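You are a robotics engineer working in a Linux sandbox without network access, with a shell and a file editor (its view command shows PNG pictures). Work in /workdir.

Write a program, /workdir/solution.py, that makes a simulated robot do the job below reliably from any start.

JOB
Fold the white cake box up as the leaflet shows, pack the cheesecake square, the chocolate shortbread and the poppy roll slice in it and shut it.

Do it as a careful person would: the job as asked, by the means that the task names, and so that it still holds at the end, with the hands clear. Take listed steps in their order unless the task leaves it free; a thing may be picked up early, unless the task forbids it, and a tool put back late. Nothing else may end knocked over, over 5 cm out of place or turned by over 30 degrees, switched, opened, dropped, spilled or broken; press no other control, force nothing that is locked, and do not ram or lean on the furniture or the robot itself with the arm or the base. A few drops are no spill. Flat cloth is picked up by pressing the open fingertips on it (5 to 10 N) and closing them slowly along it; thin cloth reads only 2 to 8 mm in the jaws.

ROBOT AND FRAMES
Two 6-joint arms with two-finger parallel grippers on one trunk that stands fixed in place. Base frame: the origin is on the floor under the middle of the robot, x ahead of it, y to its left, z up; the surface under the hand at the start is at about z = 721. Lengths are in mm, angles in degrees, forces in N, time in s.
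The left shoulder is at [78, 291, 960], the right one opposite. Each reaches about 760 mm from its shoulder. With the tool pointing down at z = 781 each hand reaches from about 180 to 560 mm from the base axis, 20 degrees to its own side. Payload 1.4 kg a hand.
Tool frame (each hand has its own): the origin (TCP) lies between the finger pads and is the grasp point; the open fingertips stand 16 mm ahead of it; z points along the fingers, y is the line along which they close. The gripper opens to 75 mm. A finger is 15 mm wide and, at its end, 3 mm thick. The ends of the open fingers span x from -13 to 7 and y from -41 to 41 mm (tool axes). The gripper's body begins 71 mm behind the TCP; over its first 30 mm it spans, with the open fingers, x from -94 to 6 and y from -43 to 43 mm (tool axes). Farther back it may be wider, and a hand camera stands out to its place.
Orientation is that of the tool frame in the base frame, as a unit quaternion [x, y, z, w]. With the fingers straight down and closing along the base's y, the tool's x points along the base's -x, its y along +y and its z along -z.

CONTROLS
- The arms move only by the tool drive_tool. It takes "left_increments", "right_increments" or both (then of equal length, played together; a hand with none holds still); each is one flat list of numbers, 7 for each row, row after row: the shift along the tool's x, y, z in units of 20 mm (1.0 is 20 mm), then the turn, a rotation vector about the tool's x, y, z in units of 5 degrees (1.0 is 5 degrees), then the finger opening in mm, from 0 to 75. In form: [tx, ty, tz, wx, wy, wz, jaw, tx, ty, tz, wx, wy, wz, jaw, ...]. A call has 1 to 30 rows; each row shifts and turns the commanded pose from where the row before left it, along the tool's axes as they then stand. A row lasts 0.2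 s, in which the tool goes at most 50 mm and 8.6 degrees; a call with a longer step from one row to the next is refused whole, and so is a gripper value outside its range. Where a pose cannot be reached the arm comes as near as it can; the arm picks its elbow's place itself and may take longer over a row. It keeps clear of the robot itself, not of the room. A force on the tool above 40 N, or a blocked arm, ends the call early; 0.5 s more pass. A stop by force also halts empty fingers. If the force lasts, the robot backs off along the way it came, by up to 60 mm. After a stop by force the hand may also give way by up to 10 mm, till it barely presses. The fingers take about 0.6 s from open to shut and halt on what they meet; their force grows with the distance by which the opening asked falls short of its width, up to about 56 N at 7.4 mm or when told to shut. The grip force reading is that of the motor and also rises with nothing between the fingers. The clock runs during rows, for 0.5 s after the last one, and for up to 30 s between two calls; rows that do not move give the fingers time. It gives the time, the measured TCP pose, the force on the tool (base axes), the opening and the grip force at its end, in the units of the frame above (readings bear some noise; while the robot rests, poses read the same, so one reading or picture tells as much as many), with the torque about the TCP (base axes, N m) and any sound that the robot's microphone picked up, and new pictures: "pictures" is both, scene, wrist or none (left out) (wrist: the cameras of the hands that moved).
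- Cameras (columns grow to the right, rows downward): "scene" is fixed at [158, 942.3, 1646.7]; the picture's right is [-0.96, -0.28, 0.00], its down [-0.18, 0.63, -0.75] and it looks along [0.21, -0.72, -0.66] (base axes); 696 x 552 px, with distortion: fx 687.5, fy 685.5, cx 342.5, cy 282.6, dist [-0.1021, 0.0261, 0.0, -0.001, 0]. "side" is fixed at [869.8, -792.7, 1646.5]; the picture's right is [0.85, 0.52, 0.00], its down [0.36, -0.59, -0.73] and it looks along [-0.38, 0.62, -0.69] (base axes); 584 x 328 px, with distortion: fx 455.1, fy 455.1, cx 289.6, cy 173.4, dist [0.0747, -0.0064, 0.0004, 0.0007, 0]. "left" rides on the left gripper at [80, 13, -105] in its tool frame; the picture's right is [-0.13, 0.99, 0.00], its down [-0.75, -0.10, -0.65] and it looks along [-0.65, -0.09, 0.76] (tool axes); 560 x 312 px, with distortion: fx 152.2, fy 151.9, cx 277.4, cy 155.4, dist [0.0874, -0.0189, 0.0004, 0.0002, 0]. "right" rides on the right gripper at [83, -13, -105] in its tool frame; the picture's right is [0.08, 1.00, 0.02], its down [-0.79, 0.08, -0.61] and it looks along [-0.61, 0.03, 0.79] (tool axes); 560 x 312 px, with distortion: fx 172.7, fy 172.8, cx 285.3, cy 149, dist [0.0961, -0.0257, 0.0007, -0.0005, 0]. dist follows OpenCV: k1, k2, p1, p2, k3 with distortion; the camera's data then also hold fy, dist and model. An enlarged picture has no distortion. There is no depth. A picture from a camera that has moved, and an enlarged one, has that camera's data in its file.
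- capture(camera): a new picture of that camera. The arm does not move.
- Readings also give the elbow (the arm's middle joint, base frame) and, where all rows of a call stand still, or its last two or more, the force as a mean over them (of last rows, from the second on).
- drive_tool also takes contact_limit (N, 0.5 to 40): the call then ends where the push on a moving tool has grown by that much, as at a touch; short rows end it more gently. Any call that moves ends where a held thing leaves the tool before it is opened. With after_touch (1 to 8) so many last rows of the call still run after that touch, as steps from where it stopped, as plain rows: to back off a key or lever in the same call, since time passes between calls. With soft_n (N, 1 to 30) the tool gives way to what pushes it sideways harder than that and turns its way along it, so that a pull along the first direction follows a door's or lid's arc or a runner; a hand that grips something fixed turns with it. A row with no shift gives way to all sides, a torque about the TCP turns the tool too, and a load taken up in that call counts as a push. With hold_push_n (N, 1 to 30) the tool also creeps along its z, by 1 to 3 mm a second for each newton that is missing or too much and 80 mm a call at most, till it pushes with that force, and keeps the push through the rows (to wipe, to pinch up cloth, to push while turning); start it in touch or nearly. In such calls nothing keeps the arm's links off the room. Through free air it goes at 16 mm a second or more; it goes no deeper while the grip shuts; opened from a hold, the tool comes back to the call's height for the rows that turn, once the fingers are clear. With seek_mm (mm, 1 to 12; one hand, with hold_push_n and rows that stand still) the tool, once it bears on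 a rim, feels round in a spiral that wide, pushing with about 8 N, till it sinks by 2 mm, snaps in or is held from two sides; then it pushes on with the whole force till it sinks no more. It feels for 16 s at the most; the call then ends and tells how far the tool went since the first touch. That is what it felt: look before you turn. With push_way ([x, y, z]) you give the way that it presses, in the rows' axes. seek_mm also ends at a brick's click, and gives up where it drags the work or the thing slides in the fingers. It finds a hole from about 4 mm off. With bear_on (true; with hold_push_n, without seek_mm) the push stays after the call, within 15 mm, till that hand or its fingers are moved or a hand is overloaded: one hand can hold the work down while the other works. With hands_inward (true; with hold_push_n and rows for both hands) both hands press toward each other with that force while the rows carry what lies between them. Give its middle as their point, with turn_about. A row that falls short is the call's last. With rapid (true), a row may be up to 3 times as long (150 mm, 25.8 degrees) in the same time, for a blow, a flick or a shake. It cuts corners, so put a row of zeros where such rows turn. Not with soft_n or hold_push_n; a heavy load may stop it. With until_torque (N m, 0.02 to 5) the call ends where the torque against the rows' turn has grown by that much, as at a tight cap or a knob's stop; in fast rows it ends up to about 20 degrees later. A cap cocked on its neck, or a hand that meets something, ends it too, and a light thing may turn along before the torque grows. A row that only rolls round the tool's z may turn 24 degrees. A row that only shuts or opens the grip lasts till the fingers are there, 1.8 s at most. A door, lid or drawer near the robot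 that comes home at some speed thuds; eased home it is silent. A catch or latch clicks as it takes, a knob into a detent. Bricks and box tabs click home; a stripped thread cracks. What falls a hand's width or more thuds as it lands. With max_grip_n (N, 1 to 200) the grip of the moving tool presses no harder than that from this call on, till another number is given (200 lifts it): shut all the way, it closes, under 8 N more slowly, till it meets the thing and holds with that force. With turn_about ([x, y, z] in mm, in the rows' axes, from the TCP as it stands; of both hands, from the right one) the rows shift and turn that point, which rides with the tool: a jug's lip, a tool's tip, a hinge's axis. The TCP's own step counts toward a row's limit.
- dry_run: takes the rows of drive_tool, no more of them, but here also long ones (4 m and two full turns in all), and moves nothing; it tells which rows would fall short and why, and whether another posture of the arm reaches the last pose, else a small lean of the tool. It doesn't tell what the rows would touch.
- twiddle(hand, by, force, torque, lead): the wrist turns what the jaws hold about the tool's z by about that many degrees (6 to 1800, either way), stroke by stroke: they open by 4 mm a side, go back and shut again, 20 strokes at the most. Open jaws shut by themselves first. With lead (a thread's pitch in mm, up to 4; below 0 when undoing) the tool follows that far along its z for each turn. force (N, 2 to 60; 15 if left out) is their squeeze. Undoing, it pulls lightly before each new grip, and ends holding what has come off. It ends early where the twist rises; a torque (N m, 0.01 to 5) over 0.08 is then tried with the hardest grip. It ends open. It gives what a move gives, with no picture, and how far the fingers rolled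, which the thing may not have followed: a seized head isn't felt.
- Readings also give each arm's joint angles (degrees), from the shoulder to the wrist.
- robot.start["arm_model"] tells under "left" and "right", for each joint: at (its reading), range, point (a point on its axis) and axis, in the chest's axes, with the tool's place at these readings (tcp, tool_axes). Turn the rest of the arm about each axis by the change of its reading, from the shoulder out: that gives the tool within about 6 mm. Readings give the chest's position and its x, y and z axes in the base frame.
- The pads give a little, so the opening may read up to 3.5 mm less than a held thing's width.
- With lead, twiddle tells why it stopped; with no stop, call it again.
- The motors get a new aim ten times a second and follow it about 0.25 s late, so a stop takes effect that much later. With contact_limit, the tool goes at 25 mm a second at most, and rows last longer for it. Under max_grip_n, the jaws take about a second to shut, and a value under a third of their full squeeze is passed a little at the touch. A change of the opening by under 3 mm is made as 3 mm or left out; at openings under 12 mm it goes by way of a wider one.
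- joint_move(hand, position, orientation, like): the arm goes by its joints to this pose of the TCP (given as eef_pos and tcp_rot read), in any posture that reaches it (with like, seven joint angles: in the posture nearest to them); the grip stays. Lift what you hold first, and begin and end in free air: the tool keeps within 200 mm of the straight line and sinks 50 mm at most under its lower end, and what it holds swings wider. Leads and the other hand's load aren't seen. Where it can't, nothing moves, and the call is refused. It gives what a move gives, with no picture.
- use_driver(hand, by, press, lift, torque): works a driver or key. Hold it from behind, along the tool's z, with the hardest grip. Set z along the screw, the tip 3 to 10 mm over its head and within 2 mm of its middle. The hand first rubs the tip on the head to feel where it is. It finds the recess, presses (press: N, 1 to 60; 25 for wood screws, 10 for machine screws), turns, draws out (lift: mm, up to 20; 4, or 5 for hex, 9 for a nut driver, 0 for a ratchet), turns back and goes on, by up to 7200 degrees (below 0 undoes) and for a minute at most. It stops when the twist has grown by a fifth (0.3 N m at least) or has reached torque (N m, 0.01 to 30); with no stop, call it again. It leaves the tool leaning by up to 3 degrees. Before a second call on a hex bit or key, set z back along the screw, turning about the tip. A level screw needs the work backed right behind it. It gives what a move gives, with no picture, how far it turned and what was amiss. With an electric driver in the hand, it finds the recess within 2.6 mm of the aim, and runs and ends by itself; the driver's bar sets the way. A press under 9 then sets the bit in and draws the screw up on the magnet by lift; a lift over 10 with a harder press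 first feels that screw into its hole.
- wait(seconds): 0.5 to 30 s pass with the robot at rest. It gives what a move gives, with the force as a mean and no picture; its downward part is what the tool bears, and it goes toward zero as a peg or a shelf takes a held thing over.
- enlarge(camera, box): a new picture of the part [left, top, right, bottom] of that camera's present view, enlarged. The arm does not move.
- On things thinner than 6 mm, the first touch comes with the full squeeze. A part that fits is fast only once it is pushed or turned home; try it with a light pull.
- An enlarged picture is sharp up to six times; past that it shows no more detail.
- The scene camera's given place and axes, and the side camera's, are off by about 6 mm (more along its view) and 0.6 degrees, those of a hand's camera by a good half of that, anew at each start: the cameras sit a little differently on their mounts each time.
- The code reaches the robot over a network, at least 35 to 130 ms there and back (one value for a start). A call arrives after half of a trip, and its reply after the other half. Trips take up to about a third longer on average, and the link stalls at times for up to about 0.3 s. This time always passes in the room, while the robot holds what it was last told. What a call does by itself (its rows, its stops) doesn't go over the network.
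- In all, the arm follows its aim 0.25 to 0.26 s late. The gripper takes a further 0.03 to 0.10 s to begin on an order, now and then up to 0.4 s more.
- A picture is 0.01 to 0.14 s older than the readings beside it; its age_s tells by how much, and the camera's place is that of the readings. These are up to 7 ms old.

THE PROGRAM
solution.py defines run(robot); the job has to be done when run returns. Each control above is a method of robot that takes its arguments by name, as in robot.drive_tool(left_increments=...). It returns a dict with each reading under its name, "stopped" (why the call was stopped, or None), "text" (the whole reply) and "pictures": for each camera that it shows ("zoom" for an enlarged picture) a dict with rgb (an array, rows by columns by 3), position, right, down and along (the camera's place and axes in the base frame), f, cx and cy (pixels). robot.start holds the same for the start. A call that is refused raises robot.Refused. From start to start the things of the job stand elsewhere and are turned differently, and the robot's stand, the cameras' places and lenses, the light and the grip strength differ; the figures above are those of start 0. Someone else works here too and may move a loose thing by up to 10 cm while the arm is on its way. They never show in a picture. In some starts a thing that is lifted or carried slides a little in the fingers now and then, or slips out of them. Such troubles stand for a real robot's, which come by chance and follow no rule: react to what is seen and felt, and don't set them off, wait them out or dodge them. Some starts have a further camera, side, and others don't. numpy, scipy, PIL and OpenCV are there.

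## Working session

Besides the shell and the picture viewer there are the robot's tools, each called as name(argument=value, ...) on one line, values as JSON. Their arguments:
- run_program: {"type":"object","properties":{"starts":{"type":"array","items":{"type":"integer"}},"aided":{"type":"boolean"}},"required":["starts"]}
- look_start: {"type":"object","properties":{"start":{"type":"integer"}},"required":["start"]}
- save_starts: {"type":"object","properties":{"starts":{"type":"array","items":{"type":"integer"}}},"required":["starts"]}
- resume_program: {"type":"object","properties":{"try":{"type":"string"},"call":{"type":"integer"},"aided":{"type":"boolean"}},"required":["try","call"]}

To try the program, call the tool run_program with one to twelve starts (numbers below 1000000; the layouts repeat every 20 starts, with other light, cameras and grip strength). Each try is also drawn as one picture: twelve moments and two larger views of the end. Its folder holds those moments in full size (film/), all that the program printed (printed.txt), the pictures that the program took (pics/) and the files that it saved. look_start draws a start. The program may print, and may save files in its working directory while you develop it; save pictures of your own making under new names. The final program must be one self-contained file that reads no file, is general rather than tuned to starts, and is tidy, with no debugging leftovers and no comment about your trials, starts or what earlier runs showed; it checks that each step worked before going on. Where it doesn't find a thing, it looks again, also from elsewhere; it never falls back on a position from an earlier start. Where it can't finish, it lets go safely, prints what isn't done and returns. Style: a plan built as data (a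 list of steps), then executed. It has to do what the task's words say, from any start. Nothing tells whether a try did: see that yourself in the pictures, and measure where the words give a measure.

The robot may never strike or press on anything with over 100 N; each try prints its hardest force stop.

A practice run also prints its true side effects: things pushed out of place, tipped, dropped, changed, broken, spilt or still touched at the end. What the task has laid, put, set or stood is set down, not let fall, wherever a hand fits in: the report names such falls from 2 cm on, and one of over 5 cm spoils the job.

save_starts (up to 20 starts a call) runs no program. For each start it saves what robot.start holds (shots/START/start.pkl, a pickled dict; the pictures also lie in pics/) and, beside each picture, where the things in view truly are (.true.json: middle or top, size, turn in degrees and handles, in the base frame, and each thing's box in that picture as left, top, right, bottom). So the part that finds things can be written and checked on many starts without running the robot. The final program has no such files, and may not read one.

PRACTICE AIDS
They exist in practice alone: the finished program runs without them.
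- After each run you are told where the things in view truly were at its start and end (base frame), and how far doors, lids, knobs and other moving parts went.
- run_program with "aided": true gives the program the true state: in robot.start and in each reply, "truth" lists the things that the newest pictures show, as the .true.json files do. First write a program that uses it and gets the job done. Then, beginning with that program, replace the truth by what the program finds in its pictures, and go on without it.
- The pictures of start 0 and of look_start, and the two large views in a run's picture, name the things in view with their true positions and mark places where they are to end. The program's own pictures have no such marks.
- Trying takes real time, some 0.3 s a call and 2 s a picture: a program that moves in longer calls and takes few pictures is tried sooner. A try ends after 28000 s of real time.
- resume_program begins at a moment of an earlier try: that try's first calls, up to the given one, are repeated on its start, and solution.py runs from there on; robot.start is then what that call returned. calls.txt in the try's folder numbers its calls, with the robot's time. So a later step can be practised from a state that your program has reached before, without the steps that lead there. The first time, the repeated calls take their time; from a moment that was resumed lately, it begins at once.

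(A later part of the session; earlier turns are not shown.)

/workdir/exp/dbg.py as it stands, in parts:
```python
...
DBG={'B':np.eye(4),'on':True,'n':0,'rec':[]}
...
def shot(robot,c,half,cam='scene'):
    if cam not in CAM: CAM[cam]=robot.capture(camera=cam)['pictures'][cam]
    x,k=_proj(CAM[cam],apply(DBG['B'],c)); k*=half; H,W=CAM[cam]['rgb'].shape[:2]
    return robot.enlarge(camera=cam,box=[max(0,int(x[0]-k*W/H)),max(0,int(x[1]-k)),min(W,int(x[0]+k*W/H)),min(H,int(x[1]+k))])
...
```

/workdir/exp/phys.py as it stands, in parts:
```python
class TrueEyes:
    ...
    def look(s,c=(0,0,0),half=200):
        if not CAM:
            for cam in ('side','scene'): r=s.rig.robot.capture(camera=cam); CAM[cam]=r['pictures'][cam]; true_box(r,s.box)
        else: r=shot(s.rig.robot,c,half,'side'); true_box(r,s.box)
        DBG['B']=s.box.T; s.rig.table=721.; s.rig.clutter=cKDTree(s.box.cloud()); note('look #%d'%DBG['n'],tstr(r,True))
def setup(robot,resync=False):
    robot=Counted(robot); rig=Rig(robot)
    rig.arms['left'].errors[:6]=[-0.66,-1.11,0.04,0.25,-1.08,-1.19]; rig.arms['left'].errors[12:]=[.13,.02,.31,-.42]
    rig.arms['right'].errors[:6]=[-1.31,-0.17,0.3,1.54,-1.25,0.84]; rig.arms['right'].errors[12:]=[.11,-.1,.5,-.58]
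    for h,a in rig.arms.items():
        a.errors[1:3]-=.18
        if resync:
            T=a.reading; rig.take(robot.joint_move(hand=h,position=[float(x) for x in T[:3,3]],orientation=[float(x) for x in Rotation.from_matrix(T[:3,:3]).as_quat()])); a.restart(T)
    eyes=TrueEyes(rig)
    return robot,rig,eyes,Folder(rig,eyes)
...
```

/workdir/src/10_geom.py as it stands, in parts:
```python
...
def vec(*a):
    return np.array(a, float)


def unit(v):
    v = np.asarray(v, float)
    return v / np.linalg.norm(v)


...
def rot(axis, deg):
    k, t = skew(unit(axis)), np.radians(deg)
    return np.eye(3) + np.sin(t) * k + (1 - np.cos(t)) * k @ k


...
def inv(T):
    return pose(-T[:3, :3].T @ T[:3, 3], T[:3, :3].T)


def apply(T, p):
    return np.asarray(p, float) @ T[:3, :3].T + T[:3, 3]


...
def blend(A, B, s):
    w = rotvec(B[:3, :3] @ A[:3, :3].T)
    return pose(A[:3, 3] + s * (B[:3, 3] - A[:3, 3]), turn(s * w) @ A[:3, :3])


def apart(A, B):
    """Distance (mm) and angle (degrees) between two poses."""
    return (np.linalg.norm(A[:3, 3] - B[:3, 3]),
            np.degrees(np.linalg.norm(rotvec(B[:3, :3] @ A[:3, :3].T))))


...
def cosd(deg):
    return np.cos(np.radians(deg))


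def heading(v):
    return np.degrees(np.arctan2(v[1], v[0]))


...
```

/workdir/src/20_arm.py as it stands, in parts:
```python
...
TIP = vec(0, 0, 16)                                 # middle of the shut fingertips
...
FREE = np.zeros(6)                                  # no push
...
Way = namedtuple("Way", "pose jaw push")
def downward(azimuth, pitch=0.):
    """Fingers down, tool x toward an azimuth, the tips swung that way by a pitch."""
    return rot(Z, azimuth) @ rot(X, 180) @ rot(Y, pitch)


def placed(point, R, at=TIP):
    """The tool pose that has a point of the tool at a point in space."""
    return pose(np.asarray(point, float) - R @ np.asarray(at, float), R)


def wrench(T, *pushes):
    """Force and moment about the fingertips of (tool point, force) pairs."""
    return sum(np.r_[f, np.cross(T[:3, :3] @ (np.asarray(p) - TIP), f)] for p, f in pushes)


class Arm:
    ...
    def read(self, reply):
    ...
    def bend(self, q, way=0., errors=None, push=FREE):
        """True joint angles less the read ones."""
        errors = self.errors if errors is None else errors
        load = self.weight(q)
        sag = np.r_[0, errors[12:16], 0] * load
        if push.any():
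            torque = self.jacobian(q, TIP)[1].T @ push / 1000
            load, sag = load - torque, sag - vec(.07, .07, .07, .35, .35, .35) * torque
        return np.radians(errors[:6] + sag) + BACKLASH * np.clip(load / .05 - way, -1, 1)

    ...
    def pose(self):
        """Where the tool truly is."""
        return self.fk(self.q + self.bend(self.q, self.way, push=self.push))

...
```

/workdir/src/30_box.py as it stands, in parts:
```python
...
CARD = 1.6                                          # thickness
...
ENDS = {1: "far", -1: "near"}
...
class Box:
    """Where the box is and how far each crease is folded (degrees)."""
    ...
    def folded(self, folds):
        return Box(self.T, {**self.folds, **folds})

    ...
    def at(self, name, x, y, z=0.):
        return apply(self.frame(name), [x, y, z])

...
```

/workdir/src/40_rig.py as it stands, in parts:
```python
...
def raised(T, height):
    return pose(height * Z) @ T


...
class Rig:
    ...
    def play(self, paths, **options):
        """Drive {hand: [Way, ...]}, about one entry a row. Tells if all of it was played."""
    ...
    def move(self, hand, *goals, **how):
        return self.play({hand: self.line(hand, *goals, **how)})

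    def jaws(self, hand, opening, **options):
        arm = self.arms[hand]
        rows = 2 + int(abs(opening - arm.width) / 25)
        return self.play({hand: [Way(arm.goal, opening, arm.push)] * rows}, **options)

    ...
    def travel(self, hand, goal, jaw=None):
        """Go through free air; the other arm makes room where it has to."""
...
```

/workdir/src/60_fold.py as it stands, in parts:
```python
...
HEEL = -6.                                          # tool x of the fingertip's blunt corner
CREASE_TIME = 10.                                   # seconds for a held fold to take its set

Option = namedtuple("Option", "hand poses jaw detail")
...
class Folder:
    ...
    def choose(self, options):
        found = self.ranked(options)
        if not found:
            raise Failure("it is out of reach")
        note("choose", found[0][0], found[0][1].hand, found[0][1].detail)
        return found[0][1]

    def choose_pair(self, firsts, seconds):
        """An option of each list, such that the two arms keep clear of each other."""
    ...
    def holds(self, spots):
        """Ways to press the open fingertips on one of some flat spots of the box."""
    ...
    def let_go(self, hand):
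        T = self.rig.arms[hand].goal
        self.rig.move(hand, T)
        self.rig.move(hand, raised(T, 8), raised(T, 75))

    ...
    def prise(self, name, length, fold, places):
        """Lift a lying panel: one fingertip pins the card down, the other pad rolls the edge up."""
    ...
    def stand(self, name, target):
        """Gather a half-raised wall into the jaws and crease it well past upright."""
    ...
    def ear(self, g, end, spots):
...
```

```bash
cd /workdir && cat $(./last)log.txt | cut -c1-200
```

```text
look #2 box[369,17,722]y-5t0 
choose 17.0 left (-60, -1, 27)
  #3 l[109 53 72] e[-2 -2 2] w75.0  
  #4 l[110 53 17] e[-1 -2 -1] w75.0  
  #5 l[108 53 3] e[-3 -1 -0] w75.0  
  #6 l[103 54 5] e[4 -1 1] w75.0  
  #7 l[103 54 3] e[1 0 1] w75.0  
  #8 l[106 53 5] e[4 -1 4] w74.8  
  #9 l[105 53 5] e[4 -1 3] w69.3 g13 box[370,17,722]y-5t0  
  #10 l[104 53 9] e[-0 -0 2] w68.9 g10 sF=11  
  #11 l[104 52 17] e[2 -1 5] w66.4 sF=3  
  #12 l[103 53 19] e[2 -0 5] w66.4  
  #14 l[104 53 6] e[-3 -0 0] w74.8 box[370,16,722]y-5t0  
  #15 l[105 53 66] e[-2 -0 -5] w74.8  
look #16 box[370,16,722]y-5t0 sF=3 
choose 17.6 left (-60, -1, 27)
look #32 box[369,16,722]y-5t0 sF=20 
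choose 17.6 left (-60, -1, 27)
look #48 box[369,16,722]y-5t0 sF=27 
choose 17.6 left (-60, -1, 27)
look #64 box[369,16,722]y-5t0 sF=33 
choose 16.0 left (-50, -1, 27)
  #65 l[111 47 77] e[-1 2 -1] w75.0  
  #66 l[111 45 6] e[-1 1 -1] w75.0  
  #67 l[95 39 17] e[9 -6 10] w1.1 g53 box[380,11,722]y-5t0 sF=91  
  #68 l[76 42 15] e[-0 -3 2] w1.1 g53 box[372,13,722]y-3t0 sF=126  
  #70 l[90 37 17] e[4 -8 10] w1.1 g53 box[376,9,722]y-5t0 sF=92  
  #71 l[102 41 11] e[-1 -4 2] w44.9 box[372,10,722]y-4t0 sF=72  
  #72 l[100 42 73] e[-3 -2 -5] w44.9  
look #73 box[372,10,722]y-4t0 sF=72 
choose 21.6 left (60, -1, 9)
  #74 l[-106 60 59] e[5 -6 -10] w44.9  
  #75 l[-113 68 66] e[-2 2 -3] w72.8  
  #76 l[-109 65 15] e[1 -1 -1] w72.8  
  #77 l[-111 66 4] e[0 -0 2] w72.8  
  #78 l[-102 67 4] e[-3 1 2] w73.0 box[373,9,722]y-5t0  
  #79 l[-101 67 2] e[1 -1 2] w72.8 box[374,9,722]y-5t0  
  #80 l[-99 65 2] e[2 -2 3] w72.6  
  #81 l[-101 65 2] e[1 -2 3] w68.9 g12 box[375,8,722]y-5t0  
  #82 l[-100 66 8] e[0 1 2] w68.4 g10 sN=12  
  #83 l[-98 66 13] e[0 1 2] w66.2 sN=0  
  #84 l[-98 66 14] e[-0 1 2] w66.0  
  #86 l[-100 66 7] e[3 1 2] w75.0  
  #87 l[-102 68 66] e[2 3 -4] w75.0  
look #88 box[375,8,722]y-5t0 sF=72 
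choose 20.8 left (60, -1, 9)
look #102 box[381,6,722]y-6t0 sN=10 sF=72 
choose 7.5 left (60, 1, 27)
look #119 box[382,5,722]y-6t0 sN=28 sF=72 
choose 7.3 left (60, 1, 27)
look #135 box[382,4,722]y-6t0 sN=40 sF=72 
```

```bash
cd /workdir && sed -i 's/vec(.07, .07, .07, .35, .35, .35)/vec(.04, .04, .04, .2, .2, .2)/' src/20_arm.py && sed -i 's/^CREASE_TIME = 10\. /CREASE_TIME = 5.  /' src/60_fold.py && python3 - <<'E'
s=open('src/60_fold.py').read().rstrip()+'''

    def slide(self, target):
        """Drag the flat blank under the fingertips."""
        rig, shift = self.rig, target @ inv(self.box.T)
        options = [Option(hand, [T, raised(T, 75), shift @ T, raised(shift @ T, 75)], 75, (y, azimuth, pitch))
                   for y, pitch, hand, azimuth in product((-50, 0, 50, -200), (0, -15, -30), HANDS, range(0, 360, 30))
                   for T in [self.box.T @ placed([0, y, CARD / 2], downward(azimuth, pitch), (-HEEL, 0, 16))]]
        option = self.choose(options, 15)
        hand, T = option.hand, option.poses[2]
        self.hold(option, 7)
        rig.move(hand, T, step=10, swing=2,
                 push=wrench(T, (TIP, 2.5 * unit(T[:3, 3] - option.poses[0][:3, 3]) - 7 * Z)))
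        self.let_go(hand)

    def front(self, spots):
        """Raise the front wall, roll the inner wall over the ears and squeeze its tabs home."""
        rig, box = self.rig, self.box

        def ways(azimuth, pitch):
            R, lead = downward(azimuth, pitch), cosd(azimuth)
            corner = HEEL * np.sign(pitch)

            def way(point, tilt, width):
                T = box.T @ placed(point, rot(-X, tilt) @ R, (corner, lead * width / 2, 16))
                return Way(T, width, FREE)

            def bent(wall, roll):
                return Box(np.eye(4)).folded({"front wall": wall, "wall top": roll / 2, "inner wall": roll / 2})

            edge = apply(inv(box.T), box.at("inner wall", 0, 196.6))
            path = [way([0, edge[1] + 12, z], 40, 0) for z in (60, 12, 1)]
            path.append(way([0, edge[1] - .6 * edge[2] - 3, 1], 40, 0))
            for wall, roll, width in ((12, 25, 0), (30, 35, 0), (50, 42, 40), (70, 50, 56)):
                path.append(way(bent(wall, roll).at("inner wall", 0, 180, -1), 40, width))
            for roll, height in ((62, 40), (90, 30), (120, 24), (150, 19), (168, 18), (180, 18)):
                shape = bent(91, roll)
                inner = shape.at("inner wall", 0, 180, -1)
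                span = shape.at("front wall", 0, 89.6 + height, -1) - inner
                path.append(way(inner, min(40, -heading(span[1:])) * (roll < 160), np.linalg.norm(span)))
            return path

        options = [Option(hand, [w.pose for w in ways(*detail)], 50, detail)
                   for hand in HANDS for detail in product((180, 0), (0, -15, 15, -30))]
        work, hold = self.choose_pair(options, self.holds(spots))
        hand, path = work.hand, ways(*work.detail)
        self.hold(hold, 22)
        rig.travel(hand, path[0].pose, 0)
        for a, b in zip(path, path[1:]):
            n = 1 + int(max(apart(a.pose, b.pose) / vec(8, 4)))
            rig.play({hand: [Way(blend(a.pose, b.pose, s), a.jaw + s * (b.jaw - a.jaw), FREE)
                             for s in np.arange(1, n + 1) / n]})
            if b.jaw > 0: peek(hand)
        rig.jaws(hand, 0)
        peek(hand)
        rig.jaws(hand, 30)
        rig.move(hand, raised(path[-1].pose, 70))
        self.let_go(hold.hand)


'''
open('src/60_fold.py','w').write(s)
E
cat >> exp/phys.py <<'E'
PK={'c':(0,100,30),'half':110,'cam':'side'}
def peek(hand):
    if PK['cam']=='hand': PK['robot'].enlarge(camera=hand,box=[140,50,420,230])
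    else: shot(PK['robot'],PK['c'],PK['half'],PK['cam'])
E
sed -i 's/robot=Counted(robot); rig=Rig(robot)/robot=PK["robot"]=Counted(robot); rig=Rig(robot)/' exp/phys.py
cat > exp/f1.py <<'E'
PRESS=16; SPLIT=False
def body(robot,rig,eyes,F):
    global SPLIT
    for k in range(2):
        F.slide(pose([345,120,722],rot(Z,-3))); eyes.look()
    DBG['on']=False
    for g in (1,-1):
        name=ENDS[g]+' side'
        for k in range(6):
            if F.box.folds[name]>26: break
            F.prise(name,52,F.box.folds[name],(0,60,-60)); eyes.look((100*g,0,0),120)
        F.stand(name,127); eyes.look((100*g,0,0),120)
    DBG['on']=True
    for g in (1,-1):
        F.ear(g,'front',[(0,-60),(0,-115),(0,-180)]); eyes.look((0,100,0),130)
    SPLIT=True
    for k in range(4):
        a=F.box.folds['wall top']+F.box.folds['inner wall']
        if a>12: break
        F.prise('wall top',55,a,(0,)); eyes.look((0,100,0),130); DBG['on']=False
    else: return
    DBG['on']=True
    F.front([(0,-50),(-40,-50),(0,-115)]); eyes.look((0,100,0),130)
E
./mk f1
```

```text
(no output)
```

run_program(starts=[12], aided=true)

```text
start 12: the program crashed; ended at 0 s after 2 calls; force stops 0; side effects: none; picture: runs/022_start12/film.png
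truly, at the start (base frame, mm): white cake box middle [369.0, 17.0, 722.0], turned 175.0 degrees; cheesecake square middle [599.0, 23.0, 734.0], turned -178.0 degrees; white cake box inside top [369.0, 16.0, 723.0], turned 175.0 degrees; chocolate shortbread middle [590.0, 114.0, 732.0], turned -84.0 degrees; poppy roll slice middle [575.0, -102.0, 732.0], turned -52.0 degrees; white cake box front wall middle [379.0, 132.0, 722.0], turned to -0.0 degrees (shut 90.0, open 0.0); white cake box wall top middle [381.0, 161.0, 722.0], turned to -0.0 degrees (shut 90.0, open 0.0); white cake box lid middle [350.0, -210.0, 722.0], turned to 0.0 degrees (shut 90.0, open 0.0); white cake box inner wall middle [384.0, 188.0, 722.0], turned to -0.0 degrees (shut 90.0, open 0.0); white cake box back wall middle [359.0, -98.0, 722.0], turned to -0.0 degrees (shut 90.0, open 0.0); white cake box right front ear middle [268.0, 142.0, 722.0], turned to -0.0 degrees (shut 90.0, open 0.0); white cake box left lid wing middle [452.0, -222.0, 722.0], turned to 0.0 degrees (shut 90.0, open 0.0); white cake box right lid wing middle [247.0, -205.0, 722.0], turned to 0.0 degrees (shut 90.0, open 0.0); white cake box left front ear middle [490.0, 124.0, 722.0], turned to -0.0 degrees (shut 90.0, open 0.0); white cake box left back ear middle [471.0, -107.0, 722.0], turned to 0.0 degrees (shut 90.0, open 0.0); white cake box right back ear middle [248.0, -88.0, 722.0], turned to 0.0 degrees (shut 90.0, open 0.0)
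truly, at the end (base frame, mm): white cake box middle [369.0, 17.0, 722.0], turned 175.0 degrees; cheesecake square middle [599.0, 23.0, 734.0], turned -178.0 degrees; white cake box inside top [369.0, 16.0, 723.0], turned 175.0 degrees; chocolate shortbread middle [590.0, 114.0, 732.0], turned -84.0 degrees; poppy roll slice middle [575.0, -102.0, 732.0], turned -52.0 degrees; white cake box front wall middle [379.0, 132.0, 722.0], turned to -0.0 degrees (shut 90.0, open 0.0); white cake box wall top middle [381.0, 161.0, 722.0], turned to -0.0 degrees (shut 90.0, open 0.0); white cake box lid middle [350.0, -210.0, 722.0], turned to 0.0 degrees (shut 90.0, open 0.0); white cake box inner wall middle [384.0, 188.0, 722.0], turned to -0.0 degrees (shut 90.0, open 0.0); white cake box back wall middle [359.0, -98.0, 722.0], turned to -0.0 degrees (shut 90.0, open 0.0); white cake box right front ear middle [268.0, 142.0, 722.0], turned to -0.0 degrees (shut 90.0, open 0.0); white cake box left lid wing middle [452.0, -222.0, 722.0], turned to 0.0 degrees (shut 90.0, open 0.0); white cake box right lid wing middle [247.0, -205.0, 722.0], turned to 0.0 degrees (shut 90.0, open 0.0); white cake box left front ear middle [490.0, 124.0, 722.0], turned to -0.0 degrees (shut 90.0, open 0.0); white cake box left back ear middle [471.0, -107.0, 722.0], turned to 0.0 degrees (shut 90.0, open 0.0); white cake box right back ear middle [248.0, -88.0, 722.0], turned to 0.0 degrees (shut 90.0, open 0.0)
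truly, parts that move: white cake box front wall turns from 90 (shut) to 0 (open) degrees: -0 at the start, -0 to -0 on the way, -0 at the end; white cake box wall top turns from 90 (shut) to 0 (open) degrees: -0 at the start, -0 to -0 on the way, -0 at the end; white cake box lid turns from 90 (shut) to 0 (open) degrees: 0 at the start, 0 to 0 on the way, 0 at the end; white cake box inner wall turns from 90 (shut) to 0 (open) degrees: -0 at the start, -0 to -0 on the way, -0 at the end; white cake box back wall turns from 90 (shut) to 0 (open) degrees: -0 at the start, -0 to -0 on the way, -0 at the end; white cake box right front ear turns from 90 (shut) to 0 (open) degrees: -0 at the start, -0 to -0 on the way, -0 at the end; white cake box left lid wing turns from 90 (shut) to 0 (open) degrees: 0 at the start, 0 to 0 on the way, 0 at the end; white cake box right lid wing turns from 90 (shut) to 0 (open) degrees: 0 at the start, 0 to 0 on the way, 0 at the end
Traceback (most recent call last):
  File "solution.py", line 865, in run
    try: body(*setup(robot,robot.start['time']>0))
         ~~~~^^^^^^^^^^^^^^^^^^^^^^^^^^^^^^^^^^^^^
  File "solution.py", line 875, in body
    F.slide(pose([345,120,722],rot(Z,-3))); eyes.look()
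    ~~~~~~~^^^^^^^^^^^^^^^^^^^^^^^^^^^^^^^
  File "solution.py", line 751, in slide
    option = self.choose(options, 15)
TypeError: Folder.choose() takes 2 positional arguments but 3 were given
```

```bash
cd /workdir && cat $(./last)log.txt | cut -c1-200
```

```text
look #2 box[369,17,722]y-5t0 
```

```bash
cd /workdir && ls && cat mk
```

```text
__pycache__
cal1.py
cal2.py
exp
fing.py
ident.py
ident2.py
last
log.txt
mk
mont.py
mos.py
off.py
old
pics
runs
shots
solution.py
src
start0
summ.py
t.py
topmap.py
#!/bin/bash
cat src/10_geom.py src/20_arm.py src/30_box.py src/40_rig.py src/6*.py exp/dbg.py exp/phys.py exp/$1.py > solution.py; python3 -m py_compile solution.py
```

```bash
cd /workdir && cat src/10_geom.py src/20_arm.py src/30_box.py
```

```text
from collections import namedtuple
from itertools import product

import cv2
import numpy as np
from scipy.spatial import cKDTree
from scipy.spatial.distance import cdist
from scipy.spatial.transform import Rotation

HANDS = ("left", "right")
X, Y, Z = np.eye(3)


# ---------------------------------------------------------------- geometry

def vec(*a):
    return np.array(a, float)


def unit(v):
    v = np.asarray(v, float)
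    return v / np.linalg.norm(v)


def skew(a):
    return np.array([[0, -a[2], a[1]], [a[2], 0, -a[0]], [-a[1], a[0], 0]])


def rot(axis, deg):
    k, t = skew(unit(axis)), np.radians(deg)
    return np.eye(3) + np.sin(t) * k + (1 - np.cos(t)) * k @ k


def spin(axis, angles):
    """Rotation matrices about one unit axis for an array of angles in radians."""
    k, t = skew(axis), np.asarray(angles)[..., None, None]
    return np.eye(3) + np.sin(t) * k + (1 - np.cos(t)) * (k @ k)


def rotvec(R):
    w = vec(R[2, 1] - R[1, 2], R[0, 2] - R[2, 0], R[1, 0] - R[0, 1]) / 2
    s, c = np.linalg.norm(w), (np.trace(R) - 1) / 2
    if c < -0.99:
        return Rotation.from_matrix(R).as_rotvec()
    return w if s < 1e-9 else w * np.arctan2(s, c) / s


def turn(w):
    """Rotation matrix of a rotation vector in radians."""
    size = np.linalg.norm(w)
    return np.eye(3) if size < 1e-12 else rot(w, np.degrees(size))


def pose(p, R=np.eye(3)):
    T = np.eye(4)
    T[:3, :3], T[:3, 3] = R, p
    return T


def inv(T):
    return pose(-T[:3, :3].T @ T[:3, 3], T[:3, :3].T)


def apply(T, p):
    return np.asarray(p, float) @ T[:3, :3].T + T[:3, 3]


def about(point, R):
    return pose(point - R @ point, R)


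def twist(x, centre):
    """Shift x[:3] (mm) and turn x[3:] (degrees) about a centre."""
    return pose(x[:3]) @ about(centre, turn(np.radians(x[3:])))


def blend(A, B, s):
    w = rotvec(B[:3, :3] @ A[:3, :3].T)
    return pose(A[:3, 3] + s * (B[:3, 3] - A[:3, 3]), turn(s * w) @ A[:3, :3])


def apart(A, B):
    """Distance (mm) and angle (degrees) between two poses."""
    return (np.linalg.norm(A[:3, 3] - B[:3, 3]),
            np.degrees(np.linalg.norm(rotvec(B[:3, :3] @ A[:3, :3].T))))


def sind(deg):
    return np.sin(np.radians(deg))


def cosd(deg):
    return np.cos(np.radians(deg))


def heading(v):
    return np.degrees(np.arctan2(v[1], v[0]))


def wrap(deg, period=360):
    return (deg + period / 2) % period - period / 2


class Failure(Exception):
    """A step that cannot be carried out."""


# ---------------------------------------------------------------- arms

TIP = vec(0, 0, 16)                                 # middle of the shut fingertips
JOINTS = [0, 1, 3, 4, 5, 6]                         # the readings hold one dummy joint
SQUARE = np.radians([0, 0, 90, 0, 90, 0])           # upper arm upright, the rest level
STIFFNESS = vec(80, 80, 80, 10, 10, 10)             # N m / rad
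STICTION = np.radians([.29, .66, .48, .46, .53, .44])
BACKLASH = np.radians(.18)
LINK_MASS = vec(0, 1.3, .9, .46, .35, .6)
FREE = np.zeros(6)                                  # no push

# Balls (x, y, z, radius) that fill the gripper with its camera, and one finger.
HAND_BALLS = np.array([(x, y, -80, 19) for x in (-5, -42, -79) for y in (-33, 0, 33)] + [
    (-44, 0, -110, 36), (-44, 0, -140, 34), (-44, 0, -170, 38),
    (25, 0, -92, 16), (55, 0, -104, 18), (90, 0, -118, 28)], float)
FINGER_BALLS = np.array([(0, 1, 9, 7), (-3, 2, -2, 9), (-18, 2, -8, 8), (-4, 4, -20, 10),
                         (-32, 4, -25, 10), (-8, 8, -48, 14), (-38, 8, -48, 14),
                         (-66, 8, -54, 14)], float)

Way = namedtuple("Way", "pose jaw push")


def downward(azimuth, pitch=0.):
    """Fingers down, tool x toward an azimuth, the tips swung that way by a pitch."""
    return rot(Z, azimuth) @ rot(X, 180) @ rot(Y, pitch)


def placed(point, R, at=TIP):
    """The tool pose that has a point of the tool at a point in space."""
    return pose(np.asarray(point, float) - R @ np.asarray(at, float), R)


def wrench(T, *pushes):
    """Force and moment about the fingertips of (tool point, force) pairs."""
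    return sum(np.r_[f, np.cross(T[:3, :3] @ (np.asarray(p) - TIP), f)] for p, f in pushes)


class Arm:
    """Kinematics of one arm, with the errors between its readings and the truth."""

    # joint offsets (deg), camera shift (mm) and turn (deg), sag of joints 2 to 5 (deg / N m)
    PRIOR = np.r_[np.zeros(12), .09, .04, .35, .3]
    SPREAD = np.r_[1, 1, 1, 2, 2, 3.5, 3, 3, 3, .4, .4, .4, .05, .05, .25, .5]

    def __init__(self, start, name):
        model = start["arm_model"][name]
        self.name = name
        self.side = 1 if name == "left" else -1
        self.low, self.high = np.radians(np.array(model["range"])[JOINTS]).T
        self.q = np.radians(np.array(model["at"])[JOINTS])
        T, p = pose(start["chest position"]), []
        for i, angle in zip(JOINTS, np.degrees(SQUARE - self.q)):
            p.append(apply(T, model["point"][i]))
            T = T @ about(np.array(model["point"][i]), rot(model["axis"][i], angle))
        wrist = vec(p[4][0], p[5][1], p[5][2])
        self.foot = vec(p[0][0], p[0][1], p[1][2])
        self.bones = np.diff([self.foot, p[1], p[2], p[3], wrist, apply(T, model["tcp"])], axis=0)
        self.bones[:, 1] = 0
        self.errors = self.PRIOR.copy()
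        self.way = np.zeros(6)
        self.read(start)
        self.jaw = min(self.width, 75.)
        self.restart(self.reading)

    def restart(self, command):
        """Take a pose as the one that the motors are aiming at."""
        self.command = command
        self.q_goal = self.ik(command)[0]
        self.trim, self.lead = np.zeros((2, 6))
        self.push = FREE

    def read(self, reply):
        self.reading = pose(reply[self.name + "_eef_pos"],
                            Rotation.from_quat(reply[self.name + "_tcp_rot"]).as_matrix())
        q = np.radians(np.array(reply[self.name + "_joint angles"])[JOINTS])
        T, J = self.jacobian(q)
        q = q + np.linalg.pinv(J[:3]) @ (self.reading[:3, 3] - T[:3, 3])
        self.way = np.clip(self.way + (q - self.q) / BACKLASH, -1, 1)
        self.q = q
        self.width = reply[self.name + "_width"]
        self.grip = reply[self.name + "_grasp_force"]

    def links(self, q):
        """Tool pose, and a point and the axis of each joint; q may be a stack."""
        d = np.moveaxis(q - SQUARE, -1, 0)
        axes = (-self.side * Z, Y, Y, Y, self.side * Z, -self.side * X)
        bones = (*self.bones[:4], np.zeros(3), self.bones[4])
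        R, p = np.eye(3), np.broadcast_to(self.foot, q.shape[:-1] + (3,))
        points, lines = [], []
        for axis, bone, angle in zip(axes, bones, d):
            R = R @ spin(axis, angle)
            points.append(p)
            lines.append(R @ axis)
            p = p + R @ bone
        T = np.zeros(q.shape[:-1] + (4, 4))
        T[..., :3, :3], T[..., :3, 3], T[..., 3, 3] = R @ spin(Y, np.pi / 2), p, 1
        return T, np.stack(points, -2), np.stack(lines, -2)

    def fk(self, q):
        return self.links(q)[0]

    def ik(self, T):
        """Joint angles for a pose or a stack of them, and the degrees left to a limit."""
        T = np.asarray(T)
        R = T[..., :3, :3] @ spin(Y, -np.pi / 2)
        w = T[..., :3, 3] - R @ self.bones[4] - self.foot
        swing = np.arctan2(w[..., 1], w[..., 0])
        M = spin(Z, -swing) @ R
        dip = (np.arctan2(-M[..., 2, 0], M[..., 0, 0]) + np.pi / 2) % (2 * np.pi) - np.pi / 2
        shoulder, upper, fore, neck = self.bones[:4, 0] - 1j * self.bones[:4, 2]
        span = np.hypot(w[..., 0], w[..., 1]) - 1j * w[..., 2] - shoulder - neck * np.exp(1j * dip)
        cosine = (abs(span) ** 2 - abs(upper) ** 2 - abs(fore) ** 2) / abs(2 * upper * fore)
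        elbow = np.arccos(np.clip(cosine, -1, .99)) - np.angle(fore / upper)
        lift = np.angle(span / (upper + fore * np.exp(1j * elbow)))
        q = SQUARE + np.stack([-self.side * swing, lift, elbow, dip - lift - elbow,
                               self.side * np.arcsin(np.clip(M[..., 1, 0], -1, 1)),
                               self.side * np.arctan2(M[..., 1, 2], M[..., 1, 1])], -1)
        spare = np.degrees(np.minimum(q - self.low, self.high - q)).min(-1)
        return q, np.minimum(spare, (abs(upper) + abs(fore) - abs(span)) / 2.5)

    def spare(self, poses):
        return self.ik(poses)[1].min()

    def jacobian(self, q, at=np.zeros(3)):
        T, points, axes = self.links(q)
        return T, np.r_[np.cross(axes, apply(T, at) - points).T, axes.T]

    def weight(self, q):
        """Torque of gravity at each joint."""
        T, p, axes = self.links(q)
        centres = np.array([p[0], *(p[1:4] + p[2:5]) / 2, *apply(T, [[-44, 0, -131], [-40, 0, -90]])])
        mass = np.cumsum(LINK_MASS[::-1])[::-1]
        lever = np.cumsum((LINK_MASS[:, None] * centres)[::-1], 0)[::-1] - mass[:, None] * p
        return 9.81e-3 * (lever[:, 0] * axes[:, 1] - lever[:, 1] * axes[:, 0])

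    def bend(self, q, way=0., errors=None, push=FREE):
        """True joint angles less the read ones."""
        errors = self.errors if errors is None else errors
        load = self.weight(q)
        sag = np.r_[0, errors[12:16], 0] * load
        if push.any():
            torque = self.jacobian(q, TIP)[1].T @ push / 1000
            load, sag = load - torque, sag - vec(.04, .04, .04, .2, .2, .2) * torque
        return np.radians(errors[:6] + sag) + BACKLASH * np.clip(load / .05 - way, -1, 1)

    @property
    def pose(self):
        """Where the tool truly is."""
        return self.fk(self.q + self.bend(self.q, self.way, push=self.push))

    @property
    def goal(self):
        """Where the tool was last sent."""
        return self.fk(self.q_goal + self.bend(self.q_goal, push=self.push))

    def balls(self, q, jaw):
        """Centres and radii of balls that fill fingers, hand and arm; q may be a stack."""
        T, p, axes = self.links(q)
        finger = FINGER_BALLS + [0, jaw / 2, 0, 0]
        hand = np.r_[finger, finger * [1, -1, 1, 1], HAND_BALLS]
        centres = hand[:, :3] @ np.swapaxes(T[..., :3, :3], -1, -2) + T[..., None, :3, 3]
        shoulder, elbow, neck, wrist = (p[..., i:i + 1, :] for i in (1, 2, 3, 4))
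        crook = elbow + .24 * np.cross(neck - elbow, axes[..., 2:3, :])
        s = np.linspace(0, 1, 6)[:, None]
        return (np.concatenate([centres, wrist + 48 * self.side * axes[..., 4:5, :],
                                crook + s * (neck - crook), elbow + s[:4] * (shoulder - elbow)], -2),
                np.r_[hand[:, 3], 38, [40] * 6, [45] * 4])

    def aim(self, way):
        """The commanded pose that takes the hand to a true pose, where it gives a push."""
        q, spare = self.ik(way.pose)
        if spare < 0:
            note("out of reach", self.name, float(spare), np.degrees(q))
        q = np.clip(q, self.low, self.high)
        q = q - self.bend(q - self.bend(q), push=way.push)
        self.lead = np.clip(self.lead + (q - self.q_goal) / np.radians(.15), -1, 1)
        self.q_goal, self.push, self.jaw = q, way.push, float(np.clip(way.jaw, 0, 75))
        give = self.jacobian(q, TIP)[1].T @ way.push / 1000 / STIFFNESS
        aim = np.clip(q + give + self.trim + .85 * STICTION * self.lead,
                      self.low + [.03, .03, .33, .03, .03, .03], self.high - .03)
        return self.fk(aim)


# ---------------------------------------------------------------- the box

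Panel = namedtuple("Panel", "parent hinge axis outline")
CARD = 1.6                                          # thickness
WALL = 52.                                          # height of the walls
ENDS = {1: "far", -1: "near"}


def cut_blank():
    """The blank in its own frame: x across, y toward the front wall, z out of the base."""
    def both(*half):
        return [*half, *((-x, y) for x, y in half[::-1])]

    parts = {
        "base": (None, (0, 0), X, both((86, -89.6), (86, 89.6))),
        "front wall": ("base", (0, 89.6), X, both((86.8, 89.6), (86.8, 141.7))),
        "wall top": ("front wall", (0, 141.7), X, both((83.7, 141.7), (83.7, 146.4))),
        "inner wall": ("wall top", (0, 146.4), X, both(
            (83.6, 146.4), (80.8, 196.6), (66, 196.6), (64, 198.6), (31.5, 198.6), (29.5, 196.6))),
        "back wall": ("base", (0, -89.6), -X, both((86, -141.6), (86, -89.6))),
        "lid": ("back wall", (0, -141.6), -X, both((82.7, -313.6), (82.7, -141.6))),
        "flap": ("lid", (0, -313.6), -X, both((66.7, -358.6), (78.5, -313.6)))}
    for g, end in ENDS.items():
        def mirrored(*points):
            return [(g * x, y) for x, y in points][::g]

        parts[end + " side"] = ("base", (86 * g, 0), -g * Y, mirrored(
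            (86, -87.1), (138, -87.1), (138, 87.2), (86, 87.2)))
        parts[end + " front ear"] = (end + " side", (112 * g, 87.2), X, mirrored(
            (88, 87.2), (136.5, 87.2), (136.5, 127), (126.7, 146.6), (88, 146.6)))
        parts[end + " back ear"] = (end + " side", (112 * g, -87.1), -X, mirrored(
            (88, -144), (126.7, -144), (136.5, -124.4), (136.5, -87.1), (88, -87.1)))
        parts[end + " wing"] = ("lid", (82.6 * g, -228), -g * Y, mirrored(
            (82.6, -309), (127.5, -292), (127.5, -196), (119, -178), (110, -164.5),
            (100.5, -154.5), (91.5, -148.5), (82.6, -146.8)))
    return {name: Panel(parent, vec(*hinge, 0), axis, np.array([(*p, 0) for p in outline], float))
            for name, (parent, hinge, axis, outline) in parts.items()}


def fill(outline, step):
    """Points spread over a flat outline and along its rim."""
    shape = np.float32(outline[:, :2])
    low, high = shape.min(0), shape.max(0)
    grid = product(*(np.arange(a + step / 2, b, step) for a, b in zip(low, high)))
    inner = [(x, y, 0) for x, y in grid if cv2.pointPolygonTest(shape, (float(x), float(y)), False) > 0]
    rim = [np.linspace(a, b, int(np.linalg.norm(b - a) / step) + 1, endpoint=False)
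           for a, b in zip(outline, np.roll(outline, -1, 0))]
    return np.vstack(rim + inner)


PANELS = cut_blank()
SPECKS = {name: fill(panel.outline, 12) for name, panel in PANELS.items()}


class Box:
    """Where the box is and how far each crease is folded (degrees)."""

    def __init__(self, T, folds=None):
        self.T = T
        self.folds = dict.fromkeys(PANELS, 0.) if folds is None else dict(folds)

    def folded(self, folds):
        return Box(self.T, {**self.folds, **folds})

    def moved(self, T):
        return Box(T, self.folds)

    def frame(self, name):
        """What takes a panel from the flat blank to its place in the room."""
        panel = PANELS[name]
        if panel.parent is None:
            return self.T
        return self.frame(panel.parent) @ about(panel.hinge, rot(panel.axis, self.folds[name]))

    def at(self, name, x, y, z=0.):
        return apply(self.frame(name), [x, y, z])

    def cloud(self):
        return np.vstack([apply(self.frame(name), SPECKS[name]) for name in PANELS])
```

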